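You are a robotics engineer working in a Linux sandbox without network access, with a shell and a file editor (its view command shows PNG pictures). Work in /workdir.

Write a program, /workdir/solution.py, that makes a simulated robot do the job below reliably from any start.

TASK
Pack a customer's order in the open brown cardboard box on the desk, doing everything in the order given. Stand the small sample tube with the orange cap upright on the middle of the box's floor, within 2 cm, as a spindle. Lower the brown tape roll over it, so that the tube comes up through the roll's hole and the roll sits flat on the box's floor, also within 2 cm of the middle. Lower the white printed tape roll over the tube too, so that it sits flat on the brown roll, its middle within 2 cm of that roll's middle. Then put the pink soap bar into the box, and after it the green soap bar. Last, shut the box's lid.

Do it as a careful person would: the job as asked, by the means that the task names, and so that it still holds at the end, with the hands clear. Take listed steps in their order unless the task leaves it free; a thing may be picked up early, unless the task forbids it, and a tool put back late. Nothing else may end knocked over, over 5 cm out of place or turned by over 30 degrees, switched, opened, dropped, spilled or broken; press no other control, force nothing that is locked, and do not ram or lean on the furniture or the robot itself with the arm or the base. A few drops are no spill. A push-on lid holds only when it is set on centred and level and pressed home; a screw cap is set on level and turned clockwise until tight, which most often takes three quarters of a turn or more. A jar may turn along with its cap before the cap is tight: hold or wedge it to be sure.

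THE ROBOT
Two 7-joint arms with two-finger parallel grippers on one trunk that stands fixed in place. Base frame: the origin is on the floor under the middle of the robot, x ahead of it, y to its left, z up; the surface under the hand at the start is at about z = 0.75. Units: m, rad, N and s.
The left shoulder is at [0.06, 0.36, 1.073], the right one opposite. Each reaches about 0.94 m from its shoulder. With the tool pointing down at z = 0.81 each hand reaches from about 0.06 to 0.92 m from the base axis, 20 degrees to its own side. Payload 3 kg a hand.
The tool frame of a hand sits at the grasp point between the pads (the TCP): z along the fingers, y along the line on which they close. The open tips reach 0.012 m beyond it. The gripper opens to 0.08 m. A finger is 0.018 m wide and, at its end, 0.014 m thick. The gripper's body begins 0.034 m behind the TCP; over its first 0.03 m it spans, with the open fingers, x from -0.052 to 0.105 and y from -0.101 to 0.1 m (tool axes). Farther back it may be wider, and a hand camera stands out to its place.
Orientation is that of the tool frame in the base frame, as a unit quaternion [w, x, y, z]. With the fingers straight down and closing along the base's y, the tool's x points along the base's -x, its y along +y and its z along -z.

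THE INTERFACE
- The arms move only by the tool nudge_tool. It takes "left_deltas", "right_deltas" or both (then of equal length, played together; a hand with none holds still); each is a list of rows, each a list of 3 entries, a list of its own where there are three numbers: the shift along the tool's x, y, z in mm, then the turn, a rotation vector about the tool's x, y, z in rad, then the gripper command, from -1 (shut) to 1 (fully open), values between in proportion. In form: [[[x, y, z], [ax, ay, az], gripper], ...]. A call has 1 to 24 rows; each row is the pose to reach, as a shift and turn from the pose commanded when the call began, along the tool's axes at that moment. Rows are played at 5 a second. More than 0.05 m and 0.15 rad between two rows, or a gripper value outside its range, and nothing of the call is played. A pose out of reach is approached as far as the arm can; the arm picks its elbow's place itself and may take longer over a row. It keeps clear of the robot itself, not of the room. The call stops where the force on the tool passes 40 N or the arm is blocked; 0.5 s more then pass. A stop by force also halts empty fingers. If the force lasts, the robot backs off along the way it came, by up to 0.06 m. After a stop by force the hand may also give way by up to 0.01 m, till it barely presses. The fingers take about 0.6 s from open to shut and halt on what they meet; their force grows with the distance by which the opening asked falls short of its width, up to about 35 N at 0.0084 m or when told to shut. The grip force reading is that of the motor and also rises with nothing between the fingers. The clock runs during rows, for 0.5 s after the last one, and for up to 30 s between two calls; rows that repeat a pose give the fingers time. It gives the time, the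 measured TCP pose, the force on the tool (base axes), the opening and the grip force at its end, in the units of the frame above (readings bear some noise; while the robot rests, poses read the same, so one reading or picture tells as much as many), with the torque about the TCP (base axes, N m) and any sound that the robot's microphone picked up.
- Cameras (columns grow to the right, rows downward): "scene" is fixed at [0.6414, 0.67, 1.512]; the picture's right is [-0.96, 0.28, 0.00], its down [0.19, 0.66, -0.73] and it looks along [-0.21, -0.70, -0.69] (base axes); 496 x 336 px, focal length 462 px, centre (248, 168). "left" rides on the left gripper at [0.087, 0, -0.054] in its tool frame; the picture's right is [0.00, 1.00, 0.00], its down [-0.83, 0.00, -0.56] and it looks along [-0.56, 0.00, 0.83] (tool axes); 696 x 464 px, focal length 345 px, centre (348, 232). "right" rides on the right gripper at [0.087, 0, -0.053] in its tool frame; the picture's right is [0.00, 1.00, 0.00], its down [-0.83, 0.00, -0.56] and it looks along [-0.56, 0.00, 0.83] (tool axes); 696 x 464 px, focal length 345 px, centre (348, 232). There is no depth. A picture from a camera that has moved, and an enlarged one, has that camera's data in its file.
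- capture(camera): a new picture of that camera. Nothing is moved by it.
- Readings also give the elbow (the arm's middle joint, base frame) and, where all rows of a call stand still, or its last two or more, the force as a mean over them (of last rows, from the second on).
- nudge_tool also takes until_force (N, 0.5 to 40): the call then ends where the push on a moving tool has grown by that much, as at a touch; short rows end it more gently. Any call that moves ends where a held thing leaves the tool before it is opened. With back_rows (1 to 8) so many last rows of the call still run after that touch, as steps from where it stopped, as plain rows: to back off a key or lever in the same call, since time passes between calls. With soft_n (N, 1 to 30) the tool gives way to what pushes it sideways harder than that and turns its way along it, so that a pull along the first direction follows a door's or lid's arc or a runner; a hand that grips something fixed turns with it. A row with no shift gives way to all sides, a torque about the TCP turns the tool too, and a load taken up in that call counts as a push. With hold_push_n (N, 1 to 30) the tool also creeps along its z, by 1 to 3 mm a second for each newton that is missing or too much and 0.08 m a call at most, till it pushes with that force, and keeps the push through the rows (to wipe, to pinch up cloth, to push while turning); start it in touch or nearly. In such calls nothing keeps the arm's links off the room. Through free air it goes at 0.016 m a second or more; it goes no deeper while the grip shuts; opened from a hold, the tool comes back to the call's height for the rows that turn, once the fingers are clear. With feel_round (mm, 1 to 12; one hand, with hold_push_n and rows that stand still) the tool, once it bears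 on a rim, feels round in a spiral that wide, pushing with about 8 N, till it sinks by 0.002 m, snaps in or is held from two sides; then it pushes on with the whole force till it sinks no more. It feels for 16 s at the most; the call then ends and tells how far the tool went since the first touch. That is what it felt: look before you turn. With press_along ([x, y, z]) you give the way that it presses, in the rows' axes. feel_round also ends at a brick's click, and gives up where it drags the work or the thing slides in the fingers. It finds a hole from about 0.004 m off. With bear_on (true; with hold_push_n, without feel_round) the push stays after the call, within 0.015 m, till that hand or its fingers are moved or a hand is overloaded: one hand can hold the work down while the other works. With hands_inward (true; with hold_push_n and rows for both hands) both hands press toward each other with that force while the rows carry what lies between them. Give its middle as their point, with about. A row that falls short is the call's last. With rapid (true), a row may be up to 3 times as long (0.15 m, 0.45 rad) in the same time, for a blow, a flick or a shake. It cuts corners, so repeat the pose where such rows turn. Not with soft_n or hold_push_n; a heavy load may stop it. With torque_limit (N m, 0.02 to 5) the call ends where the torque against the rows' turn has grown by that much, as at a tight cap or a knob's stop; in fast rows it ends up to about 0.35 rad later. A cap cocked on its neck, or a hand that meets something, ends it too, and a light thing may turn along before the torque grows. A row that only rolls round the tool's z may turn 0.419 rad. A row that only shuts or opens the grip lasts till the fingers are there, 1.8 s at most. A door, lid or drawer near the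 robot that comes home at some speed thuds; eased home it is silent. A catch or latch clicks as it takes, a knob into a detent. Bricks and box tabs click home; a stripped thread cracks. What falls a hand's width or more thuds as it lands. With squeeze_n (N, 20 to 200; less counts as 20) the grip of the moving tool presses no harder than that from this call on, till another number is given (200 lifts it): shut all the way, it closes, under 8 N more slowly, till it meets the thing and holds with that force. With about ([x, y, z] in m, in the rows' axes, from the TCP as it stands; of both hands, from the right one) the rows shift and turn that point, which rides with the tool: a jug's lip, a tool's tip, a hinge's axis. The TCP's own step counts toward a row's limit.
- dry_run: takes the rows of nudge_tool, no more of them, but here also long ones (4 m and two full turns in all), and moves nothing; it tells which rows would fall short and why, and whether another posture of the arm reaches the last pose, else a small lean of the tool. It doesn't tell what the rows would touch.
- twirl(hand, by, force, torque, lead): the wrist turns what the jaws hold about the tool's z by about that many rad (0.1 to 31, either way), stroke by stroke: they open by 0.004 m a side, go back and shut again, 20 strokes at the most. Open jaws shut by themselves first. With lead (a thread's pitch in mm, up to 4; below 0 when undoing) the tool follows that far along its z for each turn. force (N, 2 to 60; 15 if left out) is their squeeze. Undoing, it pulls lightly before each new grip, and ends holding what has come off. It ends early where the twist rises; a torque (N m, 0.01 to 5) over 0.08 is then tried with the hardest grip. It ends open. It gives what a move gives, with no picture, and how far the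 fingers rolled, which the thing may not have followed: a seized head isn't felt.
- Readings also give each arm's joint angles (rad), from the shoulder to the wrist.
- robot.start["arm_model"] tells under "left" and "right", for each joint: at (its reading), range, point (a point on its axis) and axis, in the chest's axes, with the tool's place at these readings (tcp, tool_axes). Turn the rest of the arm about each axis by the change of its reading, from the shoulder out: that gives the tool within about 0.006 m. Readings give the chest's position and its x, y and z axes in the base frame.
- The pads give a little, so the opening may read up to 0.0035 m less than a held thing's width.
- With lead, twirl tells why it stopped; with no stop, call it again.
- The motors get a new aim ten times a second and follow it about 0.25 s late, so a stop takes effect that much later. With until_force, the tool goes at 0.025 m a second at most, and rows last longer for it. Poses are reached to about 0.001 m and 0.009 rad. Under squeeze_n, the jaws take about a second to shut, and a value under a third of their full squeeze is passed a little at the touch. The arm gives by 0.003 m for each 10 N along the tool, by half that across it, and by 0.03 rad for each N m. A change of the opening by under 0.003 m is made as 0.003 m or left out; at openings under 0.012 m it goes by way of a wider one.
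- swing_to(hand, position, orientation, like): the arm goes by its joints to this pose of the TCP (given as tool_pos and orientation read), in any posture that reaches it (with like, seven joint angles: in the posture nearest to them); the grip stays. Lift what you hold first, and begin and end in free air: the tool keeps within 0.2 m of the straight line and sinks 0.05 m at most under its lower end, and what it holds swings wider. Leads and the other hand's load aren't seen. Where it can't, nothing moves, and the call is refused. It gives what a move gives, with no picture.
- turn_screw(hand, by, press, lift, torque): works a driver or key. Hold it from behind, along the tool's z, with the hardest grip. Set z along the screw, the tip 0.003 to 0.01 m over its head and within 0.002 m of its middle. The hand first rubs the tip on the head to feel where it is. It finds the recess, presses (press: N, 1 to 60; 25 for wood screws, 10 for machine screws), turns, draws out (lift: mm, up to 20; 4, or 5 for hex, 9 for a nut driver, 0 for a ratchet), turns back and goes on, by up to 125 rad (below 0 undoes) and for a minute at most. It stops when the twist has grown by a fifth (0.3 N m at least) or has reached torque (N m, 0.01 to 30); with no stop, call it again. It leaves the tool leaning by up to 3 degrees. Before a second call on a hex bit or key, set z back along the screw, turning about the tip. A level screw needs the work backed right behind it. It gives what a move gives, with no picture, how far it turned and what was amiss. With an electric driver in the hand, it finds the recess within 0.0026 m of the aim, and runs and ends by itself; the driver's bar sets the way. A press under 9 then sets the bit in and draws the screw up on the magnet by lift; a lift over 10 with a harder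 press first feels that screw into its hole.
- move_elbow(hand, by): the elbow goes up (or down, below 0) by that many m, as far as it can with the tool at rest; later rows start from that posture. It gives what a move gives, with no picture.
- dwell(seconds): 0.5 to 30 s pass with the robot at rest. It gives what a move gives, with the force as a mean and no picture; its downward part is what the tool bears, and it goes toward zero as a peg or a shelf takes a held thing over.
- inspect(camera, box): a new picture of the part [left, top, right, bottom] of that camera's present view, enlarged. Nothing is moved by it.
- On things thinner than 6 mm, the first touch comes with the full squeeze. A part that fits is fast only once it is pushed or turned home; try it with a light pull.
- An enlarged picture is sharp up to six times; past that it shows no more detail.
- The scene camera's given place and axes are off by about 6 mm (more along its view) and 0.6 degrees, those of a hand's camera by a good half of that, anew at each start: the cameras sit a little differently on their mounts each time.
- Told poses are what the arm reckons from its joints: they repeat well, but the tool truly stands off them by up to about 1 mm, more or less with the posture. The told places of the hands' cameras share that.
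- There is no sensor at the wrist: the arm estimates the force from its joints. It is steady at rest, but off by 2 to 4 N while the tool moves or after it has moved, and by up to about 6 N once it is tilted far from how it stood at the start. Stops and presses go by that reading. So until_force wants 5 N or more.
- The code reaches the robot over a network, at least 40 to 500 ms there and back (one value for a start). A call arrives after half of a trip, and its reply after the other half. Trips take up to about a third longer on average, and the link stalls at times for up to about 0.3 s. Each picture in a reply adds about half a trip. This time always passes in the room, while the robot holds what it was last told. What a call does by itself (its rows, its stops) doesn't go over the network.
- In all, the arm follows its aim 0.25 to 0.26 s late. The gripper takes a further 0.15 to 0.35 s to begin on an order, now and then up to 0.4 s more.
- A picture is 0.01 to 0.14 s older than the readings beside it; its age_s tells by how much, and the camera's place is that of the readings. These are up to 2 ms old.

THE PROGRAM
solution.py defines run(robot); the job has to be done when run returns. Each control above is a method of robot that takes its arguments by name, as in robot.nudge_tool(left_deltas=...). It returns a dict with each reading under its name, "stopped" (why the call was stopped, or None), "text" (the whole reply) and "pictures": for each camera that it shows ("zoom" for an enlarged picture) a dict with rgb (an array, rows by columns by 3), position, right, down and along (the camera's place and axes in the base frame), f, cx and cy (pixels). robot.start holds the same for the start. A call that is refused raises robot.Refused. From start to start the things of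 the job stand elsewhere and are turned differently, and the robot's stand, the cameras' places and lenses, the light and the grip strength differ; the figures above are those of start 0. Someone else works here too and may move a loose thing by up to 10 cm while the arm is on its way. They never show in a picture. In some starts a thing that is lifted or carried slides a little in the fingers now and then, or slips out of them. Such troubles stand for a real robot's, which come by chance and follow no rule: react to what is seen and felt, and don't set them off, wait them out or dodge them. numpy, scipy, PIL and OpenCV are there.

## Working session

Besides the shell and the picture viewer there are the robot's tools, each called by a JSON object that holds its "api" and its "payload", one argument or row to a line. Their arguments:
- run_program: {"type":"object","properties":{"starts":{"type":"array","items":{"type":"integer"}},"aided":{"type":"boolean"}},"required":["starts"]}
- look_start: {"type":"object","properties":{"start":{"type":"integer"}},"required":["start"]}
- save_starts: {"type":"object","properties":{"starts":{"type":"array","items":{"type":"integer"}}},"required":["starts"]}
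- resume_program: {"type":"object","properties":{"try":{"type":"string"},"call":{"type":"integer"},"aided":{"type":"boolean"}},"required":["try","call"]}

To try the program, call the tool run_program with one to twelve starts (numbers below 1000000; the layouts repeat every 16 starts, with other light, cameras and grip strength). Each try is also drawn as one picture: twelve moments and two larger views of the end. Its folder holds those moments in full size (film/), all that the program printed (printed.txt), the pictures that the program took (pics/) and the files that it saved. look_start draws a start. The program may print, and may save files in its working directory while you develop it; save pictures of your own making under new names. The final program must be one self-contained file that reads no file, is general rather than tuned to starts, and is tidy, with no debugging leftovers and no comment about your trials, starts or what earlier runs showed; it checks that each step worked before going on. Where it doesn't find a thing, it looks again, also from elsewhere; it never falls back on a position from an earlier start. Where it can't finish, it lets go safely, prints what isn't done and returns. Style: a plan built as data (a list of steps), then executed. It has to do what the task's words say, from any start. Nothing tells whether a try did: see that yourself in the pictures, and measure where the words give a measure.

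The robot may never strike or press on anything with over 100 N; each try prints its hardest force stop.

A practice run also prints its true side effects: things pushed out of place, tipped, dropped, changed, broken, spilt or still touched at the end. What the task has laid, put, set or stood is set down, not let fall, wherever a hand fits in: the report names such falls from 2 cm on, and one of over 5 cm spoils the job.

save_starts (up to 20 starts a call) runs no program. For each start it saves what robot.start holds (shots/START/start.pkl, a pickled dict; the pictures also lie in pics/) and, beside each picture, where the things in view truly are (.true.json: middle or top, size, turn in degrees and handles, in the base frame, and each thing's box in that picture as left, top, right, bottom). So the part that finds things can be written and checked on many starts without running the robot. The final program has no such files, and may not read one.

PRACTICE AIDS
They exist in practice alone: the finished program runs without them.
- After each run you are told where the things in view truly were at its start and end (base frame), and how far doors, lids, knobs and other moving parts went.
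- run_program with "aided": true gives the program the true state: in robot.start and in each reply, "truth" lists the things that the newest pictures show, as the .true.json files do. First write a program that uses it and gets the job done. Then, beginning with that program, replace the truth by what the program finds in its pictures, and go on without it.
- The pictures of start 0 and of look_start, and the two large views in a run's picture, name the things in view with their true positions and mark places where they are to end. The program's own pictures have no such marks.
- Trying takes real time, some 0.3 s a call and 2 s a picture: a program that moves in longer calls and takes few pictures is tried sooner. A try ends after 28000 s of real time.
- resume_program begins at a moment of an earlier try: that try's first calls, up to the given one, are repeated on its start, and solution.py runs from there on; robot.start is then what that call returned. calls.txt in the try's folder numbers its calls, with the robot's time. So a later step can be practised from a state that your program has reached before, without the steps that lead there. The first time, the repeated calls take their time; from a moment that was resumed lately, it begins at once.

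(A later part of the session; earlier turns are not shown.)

```bash
cd /workdir && cat src/c_hand.py
```

```text
# ---------------------------------------------------------------- hands

class Trouble(Exception):
    """Something did not go as planned; the step may be tried again."""


class Blocked(Trouble):
    """The arm or its load met something; the next try should take another way."""


@dataclass(frozen=True, eq=False)
class Pose:
    """A pose of the tool. At yaw 0 its camera is on the robot's side; tilt raises the camera."""
    position: np.ndarray
    yaw: float
    tilt: float = 0.0

    @property
    def axes(self):
        return turn("z", self.yaw) @ turn("y", 180.0 + self.tilt)

    def raised(self, by):
        return replace(self, position=self.position + by * UP)

    def carry(self, points):
        return points @ self.axes.T + self.position

    def is_near(self, other, distance, angle):
        return (apart(self.position, other.position) < distance and abs(wrap(self.yaw - other.yaw)) < angle
                and self.tilt == other.tilt)


CAMERA_PLACE, CAMERA_VIEW = np.array([0.087, 0.0, -0.054]), np.array([-0.56, 0.0, 0.83])
LINK_RADIUS = 0.06
WRIST_BULGE = 0.075  # by how much the forearm stands out to one side of the wrist
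HAND_BODY = np.vstack([
    block((-0.02, -0.1, -0.1), (0.02, 0.1, -0.034)),
    block((-0.052, -0.018, -0.082), (-0.02, 0.018, -0.046)),
    block((0.02, -0.02, -0.1), (0.08, 0.02, -0.062)),
    block((-0.013, -0.02, -0.013), (0.013, 0.02, 0.013)) @ turn("y", -34).T + [0.0885, 0.0, -0.065],
    block((-0.06, -0.06, -0.26), (0.06, 0.06, -0.1), 0.012)])
FINGER_WIDTH = 0.018
FINGER = np.vstack([block((-FINGER_WIDTH / 2, 0.0, -0.006), (FINGER_WIDTH / 2, 0.0146, 0.012)),
                    block((-0.0105, 0.008, -0.034), (0.0105, 0.026, -0.012))])


def fingers(opening):
    finger = FINGER + [0.0, opening / 2, 0.0]
    return [finger, finger * [1, -1, 1]]


@dataclass(frozen=True)
class Jaws:
    """Openings for one way of holding a thing."""
    approach: float
    command: float
    holding: float
    release: float
    squeeze: float = 200.0


INSIDE_JAWS = Jaws(approach=0.02, command=0.06, holding=0.043, release=0.0345)


def outside_jaws(thing, yaw):
    """Jaws for gripping a tube or a bar with the tool at this yaw."""
    width = round(float(np.ptp(thing.hull @ heading(yaw + 90))), 3)
    return Jaws(min(width + 0.032, WIDE_OPEN), 0.0, width, width + 0.011, 25.0 if thing.kind is TUBE else 200.0)


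@dataclass(frozen=True, eq=False)
class Way:
    """One way of moving a thing: which hand takes it how, and where it sets it down."""
    hand: object
    jaws: Jaws
    thing: Thing
    grip: Pose
    result: Thing
    goal: Pose
    drawback: float = 0.0

    @property
    def load(self):
        """The thing's hull in the tool's frame."""
        return (self.thing.hull - self.grip.position) @ self.grip.axes

    def resembles(self, other):
        alike = self.goal.is_near(other.goal, 0.04, 40.0) or self.grip.is_near(other.grip, 0.04, 40.0)
        return alike and self.hand is other.hand and self.thing.kind is other.thing.kind


class Arm:
    """A model of an arm's joints (in rad), to foresee how it will follow the tool."""

    def __init__(self, model, chest):
        self.zero, self.limits = np.array(model["at"]), np.array(model["range"])
        self.axes = np.array(model["axis"]) / np.linalg.norm(model["axis"], axis=1, keepdims=True)
        self.points, self.tcp = np.add(model["point"], chest), np.add(model["tcp"], chest)
        self.tool_axes = np.array(model["tool_axes"]).T

    def place(self, angles):
        """For rows of joint angles: the joints' axes and points, the TCP and the tool's axes."""
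        turned, moved = np.tile(np.eye(3), (len(angles), 1, 1)), 0.0
        axes, points = [], []
        for axis, point, angle in zip(self.axes, self.points, (angles - self.zero).T):
            axes.append(turned @ axis)
            points.append(turned @ point + moved)
            turned = turned @ Rotation.from_rotvec(np.outer(angle, axis)).as_matrix()
            moved = points[-1] - turned @ point
        return np.stack(axes, 1), np.stack(points, 1), turned @ self.tcp + moved, turned @ self.tool_axes

    def follow(self, angles, positions, tool_axes):
        """The least change of rows of angles that takes the tool to nearby poses.

        Also gives the miss that is left, how nimble the arm is there, and points along its links."""
        for _ in range(2):
            axes, points, tcp, present = self.place(angles)
            error = np.c_[positions - tcp, Rotation.from_matrix(tool_axes @ present.transpose(0, 2, 1)).as_rotvec()]
            slopes = np.concatenate([np.cross(axes, tcp[:, None] - points), axes], 2)
            square = slopes.transpose(0, 2, 1) @ slopes
            angles = angles + (slopes @ np.linalg.solve(square + 1e-4 * np.eye(6), error[..., None]))[..., 0]
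        shoulder, elbow, wrist = points[:, 1], points[:, 3], points[:, 5]
        links = np.vstack([np.linspace(shoulder, elbow, 5)[2:], np.linspace(elbow, wrist, 8),
                           elbow + np.multiply.outer([-0.055, 0.055], axes[:, 3]),
                           np.linspace((elbow + wrist) / 2, wrist - WRIST_BULGE * axes[:, 5], 5)])
        return angles, np.linalg.norm(error[:, :3], axis=1), np.sqrt(np.abs(np.linalg.det(square))), links


class Hand:
    """One arm with its gripper and camera."""

    def __init__(self, robot, name):
        self.robot, self.name = robot, name
        self.side = 1 if name == "left" else -1
        self.arm = Arm(robot.start["arm_model"][name], robot.start["chest position"])
        self.home = Pose(np.array([0.42, 0.46 * self.side, 1.15]), 0.0)
        self.readings = robot.start
        self.opening = WIDE_OPEN
        self.way = None  # set while the hand has hold of a thing
        self.camera_offset = None

    @property
    def position(self):
        return np.array(self.readings[self.name + "_tool_pos"])

    @property
    def axes(self):
        return Rotation.from_quat(np.roll(self.readings[self.name + "_orientation"], -1)).as_matrix()

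    @property
    def pose(self):
        axes = self.axes
        yaw = bearing(axes[:, 1]) - 90.0
        return Pose(self.position, yaw, np.degrees(np.arctan2(-axes[:, 2] @ heading(yaw), -axes[2, 2])))

    @property
    def width(self):
        return self.readings[self.name + "_grip_width"]

    @property
    def joints(self):
        return np.array(self.readings[self.name + "_joint angles"])

    @property
    def holds(self):
        return self.way is not None and abs(self.width - self.way.jaws.holding) < 0.007

    @property
    def is_parked(self):
        return apart(self.position, self.home.position) < 0.03

    def parts(self):
        """The fingers and their load, each as points in the tool's frame."""
        return fingers(self.width) + ([self.way.load] if self.way else [])

    def _marks(self, poses):
        """Poses as rows of numbers, each yaw counted so that the wrist need not pass its stop."""
        middles = [bearing(pose.position - self.arm.points[0]) - 45.0 * self.side for pose in poses]
        return np.array([[*pose.position, wrap(pose.yaw, middle), pose.tilt] for pose, middle in zip(poses, middles)])

    def route(self, poses, step, swing=8.0):
        """Poses at most step and swing apart, from the first of poses (left out) through the others."""
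        marks, route = self._marks(poses), []
        for start, end in zip(marks, marks[1:]):
            span = end - start
            count = int(np.ceil(max(np.linalg.norm(span[:3]) / step, np.linalg.norm(span[3:]) / swing, 1.0) - 1e-6))
            route += [Pose(mark[:3], *mark[3:]) for mark in np.linspace(start, end, count + 1)[1:]]
        return route

    def efforts(self, tours, things):
        """A cost for each list of poses, gone through from here; infinite if the arm cannot do it well.

        The arm moves its joints as little as it can. Where it is clumsy its elbow swings out and down."""
        obstacles, here = Obstacles(things), self.pose
        marks = np.stack([self._marks([here, *tour]) for tour in tours], 1)
        angles = np.tile(self.joints, (len(tours), 1))
        travel, strain = np.zeros(len(tours)), np.zeros(len(tours))
        for start, end in zip(marks, marks[1:]):
            count = int(np.ceil(np.abs((end - start) / [0.04, 0.04, 0.04, 12.0, 8.0]).max() + 1e-6))
            for mark in np.linspace(start, end, count + 1)[1:]:
                axes = Rotation.from_euler("ZY", mark[:, 3:] + [0.0, 180.0], degrees=True).as_matrix()
                before, (angles, miss, nimble, links) = angles, self.arm.follow(angles, mark[:, :3], axes)
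                spare = np.minimum(angles - self.arm.limits[:, 0], self.arm.limits[:, 1] - angles).min(1)
                room = obstacles.distances(links).min(0) - LINK_RADIUS
                travel += np.linalg.norm(angles - before, axis=1)
                strain = np.max([strain, miss / 0.01, (0.06 - nimble) / 0.04, (0.35 - spare) / 0.3,
                                 (0.05 - room) / 0.045, (np.abs(angles[:, 2]) - 0.6) / 0.8], axis=0)
        return np.where(strain < 1.0, 0.04 * travel + strain ** 2, np.inf)

    def raise_elbow(self):
        """Bring the elbow back up if it has drifted aside. A shoulder that has turned over is undone at home."""
        if abs(self.joints[2]) > np.pi / 2 and self.is_parked:
            self.readings = self.robot.swing_to(hand=self.name, position=self.position.tolist(), like=self.arm.zero.tolist(),
                                                orientation=self.readings[self.name + "_orientation"])
        if abs(self.joints[2]) > 0.45:
            self.readings = self.robot.move_elbow(hand=self.name, by=0.3)

    def _rows(self, route):
        position, axes = self.position, self.axes
        rows, last = [], np.zeros(3)
        for pose in route:
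            rotation = Rotation.from_matrix(axes.T @ pose.axes).as_rotvec()
            if np.linalg.norm(rotation - last) > np.pi:  # go on past half a turn, not back round
                rotation *= 1.0 - 2.0 * np.pi / np.linalg.norm(rotation)
            shift, last = (pose.position - position) @ axes * 1000, rotation
            rows.append([shift.tolist(), rotation.tolist(), 2.0 * self.opening / WIDE_OPEN - 1.0])
        return {self.name + "_deltas": rows}

    def reaches(self, poses):
        """Whether the robot itself finds the way through these poses in reach."""
        route = self.route([self.pose, *poses], 1.0, 45.0)
        return "every row is in reach" in self.robot.dry_run(**self._rows(route))["text"]

    def move(self, poses, step=0.045, feel=None):
        """Go through poses. With feel (N) a touch ends the move, and True tells of it."""
        route = self.route([self.pose, *poses], step)
        options = {"until_force": feel} if feel else {}
        for first in range(0, len(route), 20):
            self.readings = self.robot.nudge_tool(**self._rows(route[first:first + 20]), **options)
            stopped = self.readings["stopped"]
            if self.way and (not self.holds or "left the tool" in (stopped or "")):
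                raise Trouble(f"the {self.way.thing.kind.name} slipped out of the fingers")
            if stopped and feel and "force" in stopped:
                return True
            if stopped:
                raise Blocked(f"the {self.name} hand was stopped: {stopped}")
        if np.linalg.norm(self.position - route[-1].position) > 0.01:
            raise Blocked(f"the {self.name} hand fell short of its pose")
        return False

    def lower(self, pose, beyond=0.0):
        """Go down gently to a pose, and on by beyond, until a touch; tells how far above the pose it ends."""
        height = self.position[2] - pose.position[2]
        near = min(0.012, height)
        if not self.move([pose.raised(height), pose.raised(near)], 0.02, feel=7.0):
            self.move([pose.raised(-beyond)], 0.003, feel=5.0)
        return self.position[2] - pose.position[2]

    def set_jaws(self, opening, **options):
        """Open or shut the fingers, and wait until they are there or have met something."""
        self.opening, before = opening, np.inf
        for _ in range(5):
            self.readings = self.robot.nudge_tool(**self._rows([self.pose]), **options)
            if abs(self.width - opening) < 0.0015 or abs(self.width - before) < 0.001:
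                return
            before = self.width

    def look(self):
        picture = self.robot.capture(camera=self.name)["pictures"][self.name]
        if self.camera_offset is None and self.width > WIDE_OPEN - 0.001:
            self.camera_offset = calibrate(picture, self.position, self.axes)
        hidden = [self.pose.carry(part) for part in self.parts()]
        return View(picture, self.camera_offset, hidden)


class Terrain:
    """How high the known things stand over each place of the desk, widened by a margin."""
    CELL, CORNER = 0.002, np.array([-0.1, -0.8])

    def __init__(self, things, margin, ground):
        heights = np.full((600, 800), ground, np.float32)
        solids = [solid for thing in things for solid in thing.solids()]
        for solid in sorted(solids, key=lambda solid: solid[:, 2].max()):
            outline = cv2.convexHull(self._cells(solid)[:, ::-1].astype(np.int32))
            cv2.fillConvexPoly(heights, outline, max(ground, solid[:, 2].max()))
        size = 2 * round(margin / self.CELL) + 1
        self.heights = cv2.dilate(heights, cv2.getStructuringElement(cv2.MORPH_ELLIPSE, (size, size)))

    def _cells(self, points):
        return np.clip(np.rint((points[..., :2] - self.CORNER) / self.CELL), 0, [599, 799]).astype(int)

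    def clearance(self, points):
        cells = self._cells(points)
        return float((points[:, 2] - self.heights[cells[:, 0], cells[:, 1]]).min())


class Obstacles:
    """The desk and points on the known things, to keep the arm's links away from."""

    def __init__(self, things):
        points = [np.zeros((0, 3))]
        for thing in things:
            if thing.kind is BOX:
                edges = np.vstack([along_loop(solid, solid, 30)[0] for solid in thing.solids()])
                points += [edges - down * UP for down in (0.0, 0.04, 0.08)]
            else:
                points.append(thing.hull)
        self.tree = cKDTree(np.vstack(points))

    def distances(self, points):
        return np.minimum(self.tree.query(points, distance_upper_bound=2 * LINK_RADIUS)[0], points[..., 2] - DESK)
```

```bash
cd /workdir && cat src/d_job.py
```

```text
# ---------------------------------------------------------------- the workplace

HOVER = 0.08  # height of the last look before a grip
STANDING_TILTS = ((-15.0, 75.0), (42.0, -48.0))  # at which a lying thing is taken, and stood on its end
BOX_TILT = 15.0  # tilt at which the hand and its camera fit into the box
DESK_MIDDLE = np.array([0.55, 0.15])
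OVERVIEWS = ((0.62, -0.02), (0.62, 0.22))
CLOSER_LOOKS = ((0.7, 0.1), (0.7, -0.08), (0.5, -0.12), (0.48, 0.08), (0.5, 0.28), (0.7, 0.28),
                (0.55, 0.45), (0.32, 0.35), (0.32, 0.15))


class Job:
    """The two hands and what they know of the desk."""

    def __init__(self, robot):
        self.robot = robot
        self.hands = [Hand(robot, "right"), Hand(robot, "left")]
        self.things = {}  # kind -> where it was last seen
        self.hints = {}  # kind -> where to look first when it is lost
        self.spots = {}  # kind -> where it first stood, which is a level place on the desk
        self.chosen = None  # the way that was last chosen to move a thing
        self.blocked = []  # ways on which the arm or its load met something

    @property
    def box(self):
        return self.things[BOX]

    def in_box(self, xy):
        return BOX in self.things and (np.abs((xy - self.box.xy) @ self.box.axes[:2, :2]) < BOX_HALF).all()

    def level_for(self, kind):
        """The height in the box on which a thing belongs."""
        return FLOOR + ROLL_HEIGHT if kind is WHITE_ROLL else FLOOR

    # ------------------------------------------------------------ getting about

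    def make_room(self, hand):
        for other in self.hands:
            if other is not hand and not other.is_parked:
                self.travel(other, other.home)

    def easiest(self, options):
        """Of options (hand, poses, drawback), the index of the easiest that the robot finds in reach."""
        costs = np.array([drawback for _, _, drawback in options], float)
        for hand, other in zip(self.hands, self.hands[::-1]):
            own = [index for index, option in enumerate(options) if option[0] is hand]
            if own:
                if abs(hand.joints[2]) > np.pi / 2:
                    self.make_room(other)
                hand.raise_elbow()
                costs[own] += hand.efforts([options[index][1] for index in own], self.things.values())
                costs[own] += 0.0 if other.is_parked else 0.3
        for index in np.argsort(costs)[:min(8, np.isfinite(costs).sum())]:
            hand, poses, _ = options[index]
            self.make_room(hand)
            if hand.reaches(poses):
                return index
        return None

    def travel(self, hand, goal):
        """Go to a pose in free air, over whatever stands on the way. A load is carried low."""
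        if goal is not hand.home:
            self.make_room(hand)
        step = 0.03 if hand.way else 0.045
        route = [hand.pose, *hand.route([hand.pose, goal], step)]
        terrain = Terrain(self.things.values(), 0.018, DESK + 0.04)
        points = np.vstack([HAND_BODY, *hand.parts(), *fingers(hand.opening if not hand.way else hand.width)])
        planned = np.array([pose.position[2] for pose in route])
        heights = planned + 0.015 - [terrain.clearance(pose.carry(points)) for pose in route]
        heights = maximum_filter1d(np.maximum(heights, planned.min() if hand.way else planned), 3)
        heights = np.minimum(np.maximum.accumulate(heights), np.maximum.accumulate(heights[::-1])[::-1])
        end = goal.raised(max(0.0, 0.015 - terrain.clearance(goal.carry(points))))
        hand.move([pose.raised(by) for pose, by in zip(route, heights - planned)] + [end], step)

    def look_at(self, point, distance, yaws=range(0, 360, 30), hands=None):
        """A picture of a point, taken steeply from above with the handier hand."""
        poses = [Pose(np.asarray(point), yaw, 27.0) for yaw in yaws]
        poses = [replace(pose, position=pose.carry(-CAMERA_PLACE - distance * CAMERA_VIEW)) for pose in poses]
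        options = [(hand, [pose], 0.0) for hand in hands or self.hands for pose in poses]
        best = self.easiest(options)
        if best is None:
            raise Trouble("no hand can look there")
        hand, (pose,), _ = options[best]
        hand.opening = WIDE_OPEN
        self.travel(hand, pose)
        return hand.look()

    # ------------------------------------------------------------ finding things

    def notice(self, view, kind, middle, reach, level=DESK, rests=None):
        """Note where a picture shows a thing, if it does."""
        thing = search(view, kind, middle, reach, level, rests)
        if thing is None or thing.score < kind.least_score:
            return None
        if level > DESK and not self.in_box(thing.xy):
            return None
        if level <= FLOOR and kind is not BOX:
            thing = refine(view, replace(thing, level=FLOOR if self.in_box(thing.xy) else DESK))
        self.things[kind] = thing
        return thing

    def track(self, view, thing):
        """Note where a thing is now. At its last place its outline alone tells it, whatever the glare."""
        kept = search(view, thing.kind, thing.xy, 0.008, thing.level, [thing.rest], by_colour=False)
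        found = self.notice(view, thing.kind, thing.xy, 0.11, thing.level)
        if kept and kept.score > (found.score if found else 0.34):
            found = self.things[thing.kind] = kept
        return found

    def survey(self):
        """Find the box, and get an overview of the desk with each hand."""
        for x, y, distance in ((0.35, -0.05, 0.33), (0.38, 0.1, 0.36), (0.38, -0.18, 0.36), (0.45, 0.0, 0.38)):
            view = self.look_at((x, y, RIM), distance, [0.0])
            if self.notice(view, BOX, (x, y), 0.2):
                break
        else:
            raise Trouble("the box is not to be seen")
        views = [view] + [self.look_at((*place, DESK), 0.35, hands=[hand]) for hand, place in zip(self.hands, OVERVIEWS)]
        for kind in GOODS:
            usual = next(iter(kind.rests))
            fits = [fit for fit in (search(view, kind, DESK_MIDDLE, 0.42, DESK, [usual]) for view in views) if fit]
            fits = [fit for fit in fits if all(apart(fit.xy, spot) > 0.025 for spot in self.spots.values())]
            best = max(fits, key=lambda fit: fit.score, default=None)
            if best and best.score > kind.least_score:
                self.things[kind], self.spots[kind] = best, best.xy

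    def look_into_box(self, aside=0.0, is_open=True):
        """A picture from above the box, which is measured afresh; what is packed goes along with it."""
        for distance in (0.25, 0.25, 0.33):
            before = self.box
            view = self.look_at(before.local(0.015, aside, RIM), distance, [before.yaw])
            if self.notice(view, BOX, before.xy, 0.13):
                for kind, thing in self.things.items():
                    if thing.level > DESK and apart(before.xy, self.box.xy) > 0.007:
                        self.things[kind] = replace(thing, xy=thing.xy + self.box.xy - before.xy)
                if apart(before.xy, self.box.xy) < 0.025:
                    return view
            elif not is_open:
                return view
        raise Trouble("the box is not to be seen")

    def find(self, kind):
        """Look for a thing from one place after another, on the desk and on what is packed."""
        for place in ([self.hints[kind]] if kind in self.hints else []) + [*CLOSER_LOOKS, self.box.xy]:
            try:
                view = self.look_at((*place, DESK), 0.3)
            except Trouble:
                continue
            tops = [thing.top for thing in self.things.values() if thing.kind in ROLLS and thing.level > DESK]
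            if (tops and self.notice(view, kind, self.box.xy, 0.07, max(tops))) or self.notice(view, kind, place, 0.25):
                return
        raise Trouble(f"the {kind.name} is not to be seen")

    def lose(self, kind, hint):
        self.things.pop(kind, None)
        self.hints[kind] = np.asarray(hint)[:2]

    # ------------------------------------------------------------ ways to move a thing

    def ways_to_box(self, thing, hand):
        """Take an upright thing by its top, to go to its place in the box."""
        box, level = self.box, self.level_for(thing.kind)
        if thing.kind in SOAPS:
            taken = [other.xy for other in self.things.values() if other.kind in SOAPS and other.level == FLOOR]
            ends = [box.local(0.018, side * 0.098, 0.0)[:2] for side in (1, -1)]
            ends = [end for end in ends if all(apart(end, other) > 0.1 for other in taken)]
            goals = [(end, box.yaw + quarter) for end in ends for quarter in (90, -90)]
            jaws, depth, tilt, yaws = outside_jaws(thing, thing.yaw), 0.003, 0.0, (thing.yaw, thing.yaw + 180)
        else:
            goals = [(box.xy, box.yaw)]
            jaws, depth = (INSIDE_JAWS, 0.001) if thing.kind in ROLLS else (outside_jaws(thing, 0.0), 0.01)
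            tilt, yaws = BOX_TILT, box.yaw + np.arange(0, 360, 15)
        height = thing.top - depth - thing.level
        for yaw in yaws:
            for xy, goal_yaw in goals:
                facing_in = (box.xy - xy) @ heading(goal_yaw)[:2] >= 0
                yield Way(hand, jaws, thing, Pose(np.r_[thing.xy, thing.level + height], yaw, tilt),
                          replace(thing, xy=xy, yaw=goal_yaw, level=level),
                          Pose(np.r_[xy, level + height], goal_yaw, tilt), 0.0 if facing_in else 0.3)

    def free_spots(self, thing):
        """Places at and between those where things first stood, the roomiest first."""
        obstacles = Obstacles(other for other in self.things.values() if other.kind is not thing.kind)
        pairs = combinations_with_replacement([*self.spots.values()] or [thing.xy], 2)
        places = np.array([[*(first + second) / 2, DESK + 0.02] for first, second in pairs])
        spots = []
        for place in places[np.argsort(-obstacles.tree.query(places)[0]), :2]:
            if all(apart(place, spot) > 0.04 for spot in spots):
                spots.append(place)
        return spots

    def ways_to_spots(self, thing, hand, grip, rest, tilt, spots):
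        """Ways to set a thing down on the desk, with the tool at another tilt, and to rest so."""
        jaws, lever = outside_jaws(thing, grip.yaw), (grip.position - thing.position) @ grip.axes
        for spot in spots:
            for yaw in range(0, 360, 30):
                result = replace(thing, rest=rest, xy=spot, yaw=thing.yaw + yaw - grip.yaw, level=DESK)
                goal = Pose(Pose(result.position, yaw, tilt).carry(lever), yaw, tilt)
                yield Way(hand, jaws, thing, grip, result, goal, abs(spot[0] - DESK_MIDDLE[0]))

    def ways_to_stand(self, thing, hand):
        """Take a lying thing by one end (a tube by its cap), and stand it on the other."""
        spots = self.free_spots(thing)[:8]
        for end in (thing.yaw,) if thing.kind is TUBE else (thing.yaw, thing.yaw + 180):
            inset = ((thing.hull - thing.position) @ heading(end)).max() - 0.012
            point = np.r_[thing.xy, max(thing.level + 0.018, thing.top - 0.016)] + inset * heading(end)
            for before, after in STANDING_TILTS:
                grip = Pose(point, end if after < before else end + 180, before)
                yield from self.ways_to_spots(thing, hand, grip, "upright", after, spots)

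    def ways_to_shift(self, thing, hand):
        """Take a tube or a bar in any way that fits, just to set it down where there is more room.

        The fingers may come down askew; they turn the thing as they shut."""
        spots = [spot for spot in self.free_spots(thing) if apart(spot, thing.xy) > 0.04][:2]
        point = np.r_[thing.middle, max(thing.level + 0.018, thing.top - 0.006)]
        for yaw in self.box.yaw + np.arange(0, 360, 15):
            skew = (yaw - thing.yaw + 45) % 90 - 45
            turned = thing.turned(skew)
            jaws = outside_jaws(turned, yaw)
            across = (jaws.holding + FINGER_WIDTH * abs(heading(skew)[1])) / heading(skew)[0]
            jaws = replace(jaws, approach=min(round(across + 0.02, 2), WIDE_OPEN))
            for tilt in (0.0, 15.0, 30.0, 45.0) if across < WIDE_OPEN - 0.008 else ():
                for way in self.ways_to_spots(turned, hand, Pose(point, yaw, tilt), thing.rest, tilt, spots):
                    yield replace(way, jaws=jaws, drawback=way.drawback + abs(skew) / 60)

    def choose(self, thing):
        """The easiest way to move a thing on that is in reach and leaves room round the hand."""
        others = [other for other in self.things.values() if other.kind is not thing.kind]
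        roomy, tight = Terrain(others, 0.02, 0.0), Terrain(others, 0.004, 0.0)
        for family in (self.ways_to_box if thing.rest == "upright" else self.ways_to_stand, self.ways_to_shift):
            ways, options = [], []
            for way in (way for hand in self.hands for way in family(thing, hand)):
                shape = np.vstack([HAND_BODY, *fingers(way.jaws.approach)])
                points = way.grip.carry(shape)
                if tight.clearance(points) < 0.001:
                    continue
                poses = [way.grip.raised(HOVER), way.grip, way.goal.raised(HOVER), way.goal]
                if way.result.level == DESK:
                    on_top = Pose(np.r_[way.result.xy, way.result.top], way.goal.yaw)
                    points = np.vstack([points, way.goal.carry(shape), on_top.carry(shape), way.result.hull])
                    poses += [on_top.raised(HOVER)]
                if tight.clearance(points) >= 0.001:
                    cramped = roomy.clearance(points) < 0.01
                    ways.append(way)
                    options.append((way.hand, poses, way.drawback + cramped + sum(map(way.resembles, self.blocked))))
            best = self.easiest(options)
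            if best is not None:
                self.chosen = ways[best]
                return self.chosen
        raise Trouble(f"no hand can get at the {thing.kind.name}")

    # ------------------------------------------------------------ handling

    def pick_up(self, kind):
        """Take hold of a thing after a last look from right above it, and lift it."""
        if kind not in self.things:
            self.find(kind)
        way = self.choose(self.things[kind])
        for _ in range(4):
            hand = way.hand
            hand.opening = way.jaws.approach
            self.travel(hand, way.grip.raised(HOVER))
            view = hand.look()
            for other in list(self.things.values()):
                if other.kind in GOODS and other.kind is not kind and other.level == DESK:
                    self.track(view, other)
            if not self.track(view, self.things[kind]):
                self.lose(kind, way.thing.xy)
                self.find(kind)
                way = self.choose(self.things[kind])
                continue
            aimed, way = way, self.choose(self.things[kind])
            if way.hand is hand and way.jaws == aimed.jaws and way.grip.is_near(aimed.grip, 0.015, 20.0):
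                break
        else:
            raise Trouble(f"the {kind.name} does not stay where it was seen")
        self.lose(kind, way.thing.xy)
        if hand.lower(way.grip) > 0.004:
            hand.move([hand.pose.raised(HOVER)])
            raise Blocked(f"the hand met something above the {kind.name}")
        hand.way = way
        hand.set_jaws(way.jaws.command, squeeze_n=way.jaws.squeeze)
        if not hand.holds:
            raise Trouble(f"the fingers missed the {kind.name}")
        hand.move([hand.pose.raised(0.05)], 0.02)
        return way

    def let_go(self, hand):
        """Ease the fingers and draw them up. A roll that clings to them is set down once more."""
        jaws, low, hand.way = hand.way.jaws, hand.pose, None
        for narrower in (0.0, 0.003, 0.006):
            hand.set_jaws(jaws.release - narrower)
            hand.move([low.raised(0.022)], 0.011)
            if jaws is not INSIDE_JAWS:
                break
            hand.set_jaws(jaws.command)
            if hand.width > jaws.command - 0.006:
                break
            hand.lower(low)
        hand.move([low.raised(0.09)], 0.03)

    def set_down(self, hand, goal, result):
        """Lower the load until it is borne, and let go."""
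        on_rim = result.kind in SOAPS and result.level == FLOOR
        beyond = goal.position[2] - (RIM - 0.033) if on_rim else 0.008
        if hand.lower(goal, beyond) > 0.016 and hand.lower(goal, beyond) > 0.016:
            hand.move([hand.pose.raised(0.05)], 0.02)
            raise Blocked(f"the {result.kind.name} met something on its way down")
        self.things[result.kind] = result
        self.let_go(hand)

    def check_box_unmoved(self, view):
        box = self.box
        kept, best = refine(view, box), search(view, BOX, box.xy, 0.11)
        best = best if best and best.score > kept.score + 0.08 else kept
        if best.score < 0.2 or apart(best.xy, box.xy) > 0.008:
            raise Trouble("the box has been moved")

    def recover(self):
        """Put back whatever a hand still holds, and get the fingers clear."""
        for hand in self.hands:
            way = hand.way
            try:
                if hand.holds:
                    self.travel(hand, way.grip.raised(0.05))
                    self.set_down(hand, way.grip, way.thing)
            except Trouble as trouble:
                print(f"While putting it back, {trouble}.")
            if hand.holds:
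                hand.lower(replace(hand.pose, position=np.r_[hand.position[:2], way.grip.position[2]]))
            if hand.way:
                self.lose(way.thing.kind, hand.position)
                self.let_go(hand)
                self.robot.dwell(seconds=1.5)
```

```bash
cd /workdir && cat src/e_plan.py && cat dev/wrap.py dev/inject.py && cat dev/twin.py
```

```text
# ---------------------------------------------------------------- the steps

def pack(job, kind):
    """Bring a thing to its place in the box, standing it up on the desk first if it lies."""
    for _ in range(4):
        way = job.pick_up(kind)
        if way.result.level > DESK:
            break
        job.travel(way.hand, way.goal.raised(0.04))
        job.set_down(way.hand, way.goal, way.result)
    else:
        raise Trouble(f"the {kind.name} does not stay upright")
    hand, goal, result = way.hand, way.goal, way.result
    above = replace(goal, position=np.r_[goal.position[:2], RIM + 0.11])
    if kind in ROLLS:
        job.travel(hand, replace(above, position=above.position + 0.085 * heading(goal.yaw)))
        tube = job.notice(hand.look(), TUBE, job.box.xy, 0.02, FLOOR, ["upright"])
        if tube is None:
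            raise Trouble("the tube is not in the middle of the box")
        # The fingers pass on either side of the tube, so the hand follows it along the box.
        shift = ((tube.xy - result.xy) @ heading(goal.yaw + 90)[:2]) * heading(goal.yaw + 90)
        goal, above = (replace(pose, position=pose.position + shift) for pose in (goal, above))
    job.travel(hand, above)
    job.check_box_unmoved(hand.look())
    job.set_down(hand, goal, result)


def tube_stands(job, kind, view):
    tube = job.notice(view, kind, job.box.xy, 0.14, FLOOR)
    return tube is not None and tube.rest == "upright" and apart(tube.xy, job.box.xy) < 0.012


def roll_sits(job, kind, view):
    below = job.box if kind is BROWN_ROLL else job.things.get(BROWN_ROLL, job.box)
    roll = job.notice(view, kind, job.box.xy, 0.09, job.level_for(kind))
    if roll is None or apart(roll.xy, below.xy) > 0.018 or abs(refine(view, roll, True).level - roll.level) > 0.006:
        return False
    return job.notice(view, TUBE, roll.xy, HOLE_RADIUS - TUBE_RADIUS, FLOOR, ["upright"]) is not None


def soap_is_inside(job, kind, view):
    """The bar may stand, lean or lie, so it is told as a new pale patch on the card beside the rolls."""
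    if kind in job.things and job.things[kind].level != FLOOR:
        return False
    places = np.array([job.box.local(x, side * y, FLOOR + 0.03) for side in (1, -1)
                       for x in np.arange(-0.06, 0.061, 0.005) for y in np.arange(0.07, 0.131, 0.005)])
    for thing in job.things.values():
        if thing.kind not in (BOX, kind):
            places = places[~view.covers(thing.hull, places, 6)]
    warmth = view.sample(view.warmth, places)
    pale = places[warmth < 0.66 * np.median(warmth)]
    if len(pale) < 25:
        return False
    bar = Thing(kind, "upright", np.median(pale[:, :2], axis=0), job.box.yaw + 90, FLOOR)
    fit = search(view, kind, bar.xy, 0.03, FLOOR, by_colour=False)
    job.things[kind] = fit if fit and fit.score > kind.least_score else bar
    return True


# The shut fingers sweep round the hinge: angle, distance from the hinge, distance behind the lid.
LID_SWEEP = ((110, 0.172, 0.013), (100, 0.17, 0.013), (90, 0.168, 0.013), (80, 0.165, 0.013), (60, 0.16, 0.013),
             (40, 0.155, 0.013), (25, 0.155, 0.016), (12, 0.155, 0.016), (0, 0.155, 0.016))


def lid_sweep(box, opened):
    return [Pose(lid_point(box, angle, radius, 0.0, behind), box.yaw + 180)
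            for angle, radius, behind in ((opened, 0.18, 0.027), *LID_SWEEP)]


def look_at_lid(job):
    """Bring a hand over the open lid's free edge; gives the hand and the lid's angle, if the edge shows."""
    box, sweep = job.box, lid_sweep(job.box, LID_OPEN)
    best = job.easiest([(hand, [sweep[0].raised(0.06), *sweep], 0.0) for hand in job.hands])
    if best is None:
        raise Trouble("no hand can get behind the lid")
    hand = job.hands[best]
    hand.opening = 0.0
    job.travel(hand, sweep[0].raised(0.06))
    angles = np.arange(108, 135)
    edges = np.array([[lid_point(box, angle, LID_LENGTH, along) for along in np.linspace(-0.05, 0.05, 20)]
                      for angle in angles])
    scores = hand.look().support(edges, heading(box.yaw + 90), 4.0)
    return hand, angles[scores.argmax()] if scores.max() > 0.4 else None


def shut_lid(job, kind):
    """Reach down behind the lid, push it over, and press it home."""
    hand, opened = look_at_lid(job)
    if opened is None or abs(opened - LID_OPEN) > 4:
        job.look_into_box(is_open=False)
        hand, opened = look_at_lid(job)
    sweep = lid_sweep(job.box, opened or LID_OPEN)
    if hand.lower(sweep[0]) > 0.005:
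        hand.move([sweep[0].raised(0.06)])
        raise Trouble("the fingers did not get behind the lid")
    hand.move(sweep[1:-1], 0.012)
    hand.move([sweep[-1].raised(-0.006)], 0.002, feel=10.0)
    gap = hand.position[2] - sweep[-1].position[2]
    hand.move([hand.pose.raised(0.1)], 0.03)
    if gap > 0.005:
        raise Trouble("the lid does not come down on the rim")


def lid_is_shut(job, kind, view):
    def support(angle):
        corners = np.array([lid_point(job.box, angle, radius, side * BOX_HALF[1], CARD)
                            for radius, side in ((0, 1), (LID_LENGTH, 1), (LID_LENGTH, -1), (0, -1))])
        return view.support(*along_loop(corners, corners, 120), 4.0)

    roll = search(view, WHITE_ROLL, job.box.xy, 0.03, job.level_for(WHITE_ROLL))
    return max(range(0, 131, 3), key=support) <= 6 and (roll is None or roll.score < WHITE_ROLL.least_score)


@dataclass(frozen=True)
class Step:
    text: str
    kind: Kind
    act: object  # (job, kind)
    holds: object  # (job, kind, view of the box from above) -> whether the step is done


PLAN = [
    Step("stand the tube on the middle of the box's floor", TUBE, pack, tube_stands),
    Step("lower the brown tape roll over the tube", BROWN_ROLL, pack, roll_sits),
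    Step("lower the white tape roll onto the brown one", WHITE_ROLL, pack, roll_sits),
    Step("put the pink soap bar into the box", PINK_SOAP, pack, soap_is_inside),
    Step("put the green soap bar into the box", GREEN_SOAP, pack, soap_is_inside),
    Step("shut the lid", BOX, shut_lid, lid_is_shut),
]
ATTEMPTS = 8


def confirm(job, step):
    """Whether a step is done, by one look into the box or else by a second one from aside."""
    for aside in (0.0, 0.02):
        if step.holds(job, step.kind, job.look_into_box(aside, step.kind is not BOX)):
            return True
    return False


def execute(job, plan):
    """Carry out the steps in their order; tells how many of them are done."""
    done, attempts = 0, [0] * len(plan)
    while done < len(plan) and attempts[done] < ATTEMPTS:
        step = plan[done]
        attempts[done] += 1
        try:
            try:
                step.act(job, step.kind)
            except (Trouble, job.robot.Refused) as trouble:
                print(f"Trouble with '{step.text}': {trouble}.")
                if isinstance(trouble, Blocked) and job.chosen:
                    job.blocked.append(job.chosen)
                job.recover()
            if confirm(job, step):
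                print(f"Done: {step.text}.")
                done += 1
            elif done and plan[done - 1].kind is TUBE and not confirm(job, plan[done - 1]):
                done -= 1
        except (Trouble, job.robot.Refused) as trouble:
            print(f"Trouble after '{step.text}': {trouble}.")
    return done


def run(robot):
    job, done = Job(robot), 0
    try:
        job.survey()
        done = execute(job, PLAN)
        job.recover()
        for hand in job.hands:
            job.travel(hand, hand.home)
    except (Trouble, robot.Refused) as trouble:
        print(f"Stopping: {trouble}.")
    for step in PLAN[done:]:
        print(f"Not done: {step.text}.")


# ================================================================ development logging
import pickle as _pk, time as _time
_LOG = {"n": 0, "truth": None, "t": 0.0}
_NAMES = {"tube": "emulsion sample tube", "brown tape roll": "brown tape roll", "white tape roll": "printed tape roll", "box": "toner box"}
def _truth(kind, xy):
    T = [t for t in _LOG["truth"] or [] if "centre" in t and (t["name"] == _NAMES.get(kind.name) or ("soap" in kind.name and "soap" in t["name"]))]
    return min(T, key=lambda t: apart(t["centre"], xy), default=None)
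class _Spy:
    def __init__(self, robot): self._r = robot; self.start = robot.start; self.Refused = robot.Refused
    def __getattr__(self, name):
        def call(**kw):
            o = getattr(self._r, name)(**kw)
            _LOG["t"] = o.get("t", _LOG["t"])
            if name == "capture": _LOG["truth"] = o.get("truth"); _LOG["pic"] = o["pictures"][kw["camera"]]
            if name == "dry_run" and "every row is in reach" not in o["text"]: print("    dry:", o["text"][:300].replace("\n", " "))
            if "left_elbow" in o: _LOG.setdefault("arm", []).append({k: o[k] for k in o if k == "t" or k.endswith(("elbow", "joint angles", "tool_pos", "orientation"))})
            if name in ("swing_to", "move_elbow"): print(f"    [{o['t']:.0f}] {name}", o[kw["hand"] + "_joint angles"], o[kw["hand"] + "_elbow"], o["stopped"])
            if name == "nudge_tool":
                h = "left" if "left_deltas" in kw else "right"
                heard = [l for l in o["text"].split("\n") if "heard" in l]
                if o["stopped"] or heard or len(kw[h + "_deltas"]) == 1:
                    print(f"    [{o['t']:.0f}] {h[0]} {np.round(o[h+'_tool_pos'], 4)} w={o[h+'_grip_width']} F={o[h+'_force']} {(o['stopped'] or '')[:45]} {heard or ''}")
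            return o
        return call
_look = Hand.look
def _look2(self):
    had = self.camera_offset is not None
    v = _look(self); _LOG["n"] += 1; v.n = _LOG["n"]
    if not had: print("    calibrated", self.name, None if self.camera_offset is None else np.round(self.camera_offset*1000, 1))
    _pk.dump({"pic": v.told, "offset": self.camera_offset, "hidden": [self.pose.carry(p) for p in self.parts()], "truth": _LOG["truth"], "pose": (self.name, self.position, self.pose.yaw, self.pose.tilt, self.width)}, open(f"v{v.n:03d}.pkl", "wb"))
    return v
Hand.look = _look2
_search = search
def search(view, kind, middle, reach, level=DESK, rests=None, by_colour=True):
    f = _search(view, kind, middle, reach, level, rests, by_colour)
    if f is None: return f
    t = _truth(kind, f.xy); e = ""
    if f.score < 0.36 and kind is not BOX and reach in (0.42, 0.11) and t and apart(t["centre"], f.xy) < 0.01: return f
    if f.score < 0.33 and reach in (0.42, 0.11) and kind is not BOX: return f
    if t: e = f"err {np.round((f.xy - t['centre'][:2])*1000, 1)} z {t['foot_top_z']} tilt {t['tilt']}"
    print(f"    v{view.n} {kind.name[:5]} {f.rest[:3]} r={reach:.3f} s={f.score:.2f} {np.round(f.xy, 3)} yaw {f.yaw:.0f} {e}")
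    return f
_choose = Job.choose
def _choose2(self, thing, *a):
    t0 = _time.process_time(); w = _choose(self, thing, *a)
    print(f"  [{_LOG['t']:.0f}] way {thing.kind.name[:5]} {w.hand.name} grip {np.round(w.grip.position, 3)} {wrap(w.grip.yaw):.0f}/{w.grip.tilt:.0f} -> {np.round(w.goal.position, 3)} {wrap(w.goal.yaw):.0f}/{w.goal.tilt:.0f} cpu {_time.process_time()-t0:.1f}")
    return w
Job.choose = _choose2
_run = run
def run(robot):
    import io, contextlib
    buf = io.StringIO()
    try:
        with contextlib.redirect_stdout(buf): _run(_Spy(robot))
    finally:
        open("log.txt", "w").write(buf.getvalue()); _pk.dump(_LOG.get("arm"), open("arm.pkl", "wb"))
        print("\n".join(l for l in buf.getvalue().split("\n") if l and l[0] != " " and not l.startswith("Done")))
        print(f"END done={buf.getvalue().count('Done:')} t={_LOG['t']:.0f} cpu={_time.process_time():.0f}")

# ================================================================ development: drop things on purpose
_rng = None; _left = list(_DROP)
_getattr = _Spy.__getattr__
_init = Job.__init__
def _init2(self, robot): _init(self, robot); _LOG["job"] = self
Job.__init__ = _init2
def _getattr2(self, name):
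    call = _getattr(self, name)
    def call2(**kw):
        global _rng
        if _rng is None: _rng = np.random.default_rng(int(self.start["pictures"]["scene"]["rgb"].sum()))
        if name == "nudge_tool" and "until_force" not in kw:
            h = "left" if "left_deltas" in kw else "right"; hand = [x for x in _LOG["job"].hands if x.name == h][0]; rows = kw[h + "_deltas"]
            if hand.way and hand.way.thing.kind.name in _left and hand.way.result.level > DESK and len(rows) > 5:
                _left.remove(hand.way.thing.kind.name)
                i = min(len(rows) - 1, int(_rng.uniform(*_SHARE) * len(rows))); g = 2 * hand.way.jaws.approach / WIDE_OPEN - 1
                rows = rows + [rows[-1]] * 3
                kw[h + "_deltas"] = (rows[:i] + [[r[0], r[1], g] for r in rows[i:i + 4]])[:24]
                print(f"Dropping the {hand.way.thing.kind.name} at row {i} of {len(rows) - 3}")
        return call(**kw)
    return call2
_Spy.__getattr__ = _getattr2
PLAN = PLAN[:_STEPS]
"""Kinematic twin: runs the plan on true places with a modelled arm, to test the planning only."""
import sys, json; sys.path.insert(0,'/workdir/dev')
import ev; from ev import *
np.set_printoptions(precision=2, suppress=True, linewidth=200)
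VERB = '-v' in sys.argv
class Fake:
    class Refused(Exception): pass
    def __init__(s, n):
        s.start = pickle.load(open(f'/workdir/shots/{n%16}/start.pkl','rb'))
        s.arm = {h: Arm(s.start['arm_model'][h], s.start['chest position']) for h in ('left','right')}
        s.q = {h: np.array(s.start[h+'_joint angles']) for h in s.arm}; s.w = {h: 0.08 for h in s.arm}
        s.calls = 0; s.rows = 0; s.worst = dict(room=1, j3=0, nimble=1, spare=9, hand=1); s.where = {}; s.elbows = 0; s.swings = 0
    def read(s):
        o = {'stopped': None}; s.calls += 1
        for h in s.arm:
            _, _, p, R = s.arm[h].place(s.q[h][None]); q = Rotation.from_matrix(R[0]).as_quat()
            o.update({h+'_tool_pos': p[0].tolist(), h+'_orientation': np.roll(q,1).tolist(), h+'_joint angles': s.q[h].tolist(), h+'_grip_width': s.w[h]})
        return o
    def note(s, k, v, sign=1):
        if v*sign < s.worst[k]*sign: s.worst[k] = v; s.where[k] = s.calls
    def nudge_tool(s, until_force=None, squeeze_n=None, **kw):
        (k, rows), = kw.items(); h = k.split('_')[0]; arm = s.arm[h]
        _, _, p, R = arm.place(s.q[h][None]); T = Obstacles(s.world.values()); T2 = Terrain([s.world[BOX]], 0.002, DESK)
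        last = np.zeros(3), np.eye(3)
        for sh, rv, g in rows:
            s.rows += 1; M = Rotation.from_rotvec(rv).as_matrix()
            assert np.linalg.norm(np.array(sh)-last[0]) < 50 and Rotation.from_matrix(last[1].T@M).magnitude() < 0.15; last = np.array(sh), M
            q, miss, nim, links = arm.follow(s.q[h][None], p+R[0]@np.array(sh)/1000, R@M); s.q[h] = q[0]
            s.note('room', T.distances(links).min()-LINK_RADIUS); s.note('j3', abs(q[0,2]), -1); s.note('nimble', nim[0])
            s.note('spare', np.minimum(q-arm.limits[:,0], arm.limits[:,1]-q).min())
            if not s.lid: s.note('hand', T2.clearance(HAND_BODY@(R[0]@M).T+p[0]+R[0]@np.array(sh)/1000))
        hand = [x for x in s.job.hands if x.name == h][0]
        s.w[h] = hand.way.jaws.holding if hand.way else (g+1)/2*0.08
        return s.read()
    def dry_run(s, **kw): return {'text': 'every row is in reach'}
    def dwell(s, **kw): return s.read()
    def move_elbow(s, hand, by):
        arm = s.arm[hand]; q = s.q[hand][None].copy(); _, _, p, R = arm.place(q); s.elbows += 1
        for _ in range(200):
            ax, pt, tcp, _ = arm.place(q); J = np.concatenate([np.cross(ax, tcp[:,None]-pt), ax], 2)[0]
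            n = np.linalg.svd(J.T)[2][-1]; dz = (np.cross(ax[0,:3], pt[0,3]-pt[0,:3])[:,2]*n[:3]).sum()
            if abs(dz) < 0.004: break
            q = arm.follow(q+0.03*n*np.sign(dz), p, R)[0]
        if VERB: print('      elbow', hand, s.q[hand], '->', q[0])
        s.q[hand] = q[0]; return s.read()
    def swing_to(s, hand, position, orientation, like):
        s.swings += 1; q = np.array(like)[None]; arm = s.arm[hand]; p0 = arm.place(q)[2]
        for a in np.linspace(0,1,12): q = arm.follow(q, p0+(np.array(position)-p0)*a, q2R(orientation)[None])[0]
        s.q[hand] = q[0]; return s.read()
def layout(n):
    T = {}
    for f in sorted(glob.glob(f'/workdir/shots/{n%16}/**/*scene*.true.json', recursive=True)):
        d = json.load(open(f)); return d if isinstance(d, list) else d.get('things', d)
class Dummy:
    def support(s, pts, *a): return np.where(np.arange(108,135)==120, 1., 0.)
def trial(n):
    r = Fake(n); rng = np.random.default_rng(n); st = {'truth': layout(n)}; W = r.world = {}; r.lid = False
    for k in (BOX, *GOODS):
        t = truth(st, k); W[k] = Thing(k, next(iter(k.rests)), np.array(t['centre'][:2]), t['yaw']-(90 if k is BOX else 0), DESK, 0.9)
    if n >= 16:
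        for k in [GOODS[rng.integers(5)], SOAPS[rng.integers(2)]] + ([BOX] if rng.random() < 0.3 else []):
            for _ in range(100):
                t = replace(W[k], xy=W[k].xy+heading(rng.uniform(0,360))[:2]*rng.uniform(0.03,0.1 if k is not BOX else 0.05), yaw=W[k].yaw+(rng.uniform(-90,90) if k is not BOX else rng.uniform(-8,8)))
                if k is TUBE and rng.random() < 0.5: t = replace(t, rest='lying')
                if k in SOAPS and rng.random() < 0.15: t = replace(t, rest='on edge')
                foot = t.hull if k is not BOX else block([-.085,-.142,0],[.085,.142,0.01])@t.axes.T+t.position
                inbox = k is not BOX and (np.abs((t.xy-W[BOX].xy)@W[BOX].axes[:2,:2]) < BOX_HALF+0.01).all()
                if not inbox and t.xy[0] < 0.78 and t.xy[1] > -0.17 and (k is not BOX or t.xy[0] > 0.28) and Terrain([w for w in W.values() if w.kind is not k], 0.012, 0).clearance(foot*[1,1,0]) > -0.1: W[k] = t; break
    if VERB: print([(k.name[:5], t.rest, t.xy.round(3).tolist(), round(t.yaw)) for k, t in W.items()])
    job = r.job = Job(r)
    def search(view, kind, middle, reach, level=DESK, rests=None, by_colour=True):
        t = W[kind]; return replace(t, score=0.9) if apart(t.xy, middle) < reach and (not rests or t.rest in rests) else None
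    ev.search = search; ev.refine = lambda v, t, *a, **k: t; Hand.look = lambda s: Dummy()
    def lower(s, pose, beyond=0.0):
        s.move([pose.raised(s.position[2]-pose.position[2]), pose.raised(max(0, -beyond))], 0.02); return 0.0
    Hand.lower = lower; log = []
    def set_down(s, hand, goal, result):
        w = hand.way; log.append(f"{result.kind.name[0]}{hand.name[0].upper()}{w.grip.tilt:.0f}/{goal.tilt:.0f}")
        if VERB: print('  ', r.calls, result.kind.name, hand.name, w.grip.position, round(wrap(w.grip.yaw)), w.grip.tilt, '->', goal.position, round(wrap(goal.yaw)), goal.tilt, hand.joints)
        _sd(s, hand, goal, result); W[result.kind] = replace(result, score=0.9)
    Job.set_down = set_down
    def holds(job, kind, view):
        if kind is GREEN_SOAP and W[kind].level > DESK: r.lid = True
        return kind is BOX and r.shut or W[kind].level > DESK
    def lid(job, kind): shut_lid(job, kind); r.shut = True
    r.shut = False
    t0 = time.process_time(); import io, contextlib; buf = io.StringIO()
    with contextlib.redirect_stdout(sys.stdout if VERB else buf):
        job.survey(); job.spots.setdefault(TUBE, np.array(truth(st, TUBE)['centre'][:2])); done = execute(job, [replace(s, holds=holds, act=lid if s.kind is BOX else s.act) for s in PLAN])
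        for hand in job.hands: job.travel(hand, hand.home)
    tr = {l for l in buf.getvalue().split('\n') if l.startswith('Trouble')}
    print(n, 'done', done, ' '.join(log), {k: (round(float(v),3), r.where.get(k)) for k, v in r.worst.items()}, 'el', r.elbows, 'sw', r.swings, 'rows', r.rows, 'cpu %.0f' % (time.process_time()-t0), *tr, flush=True)
_sd = Job.set_down
for a in sys.argv[1:]:
    if a != '-v':
        for n in (range(*map(int, a.split('-'))) if '-' in a else [int(a)]): trial(n)
```

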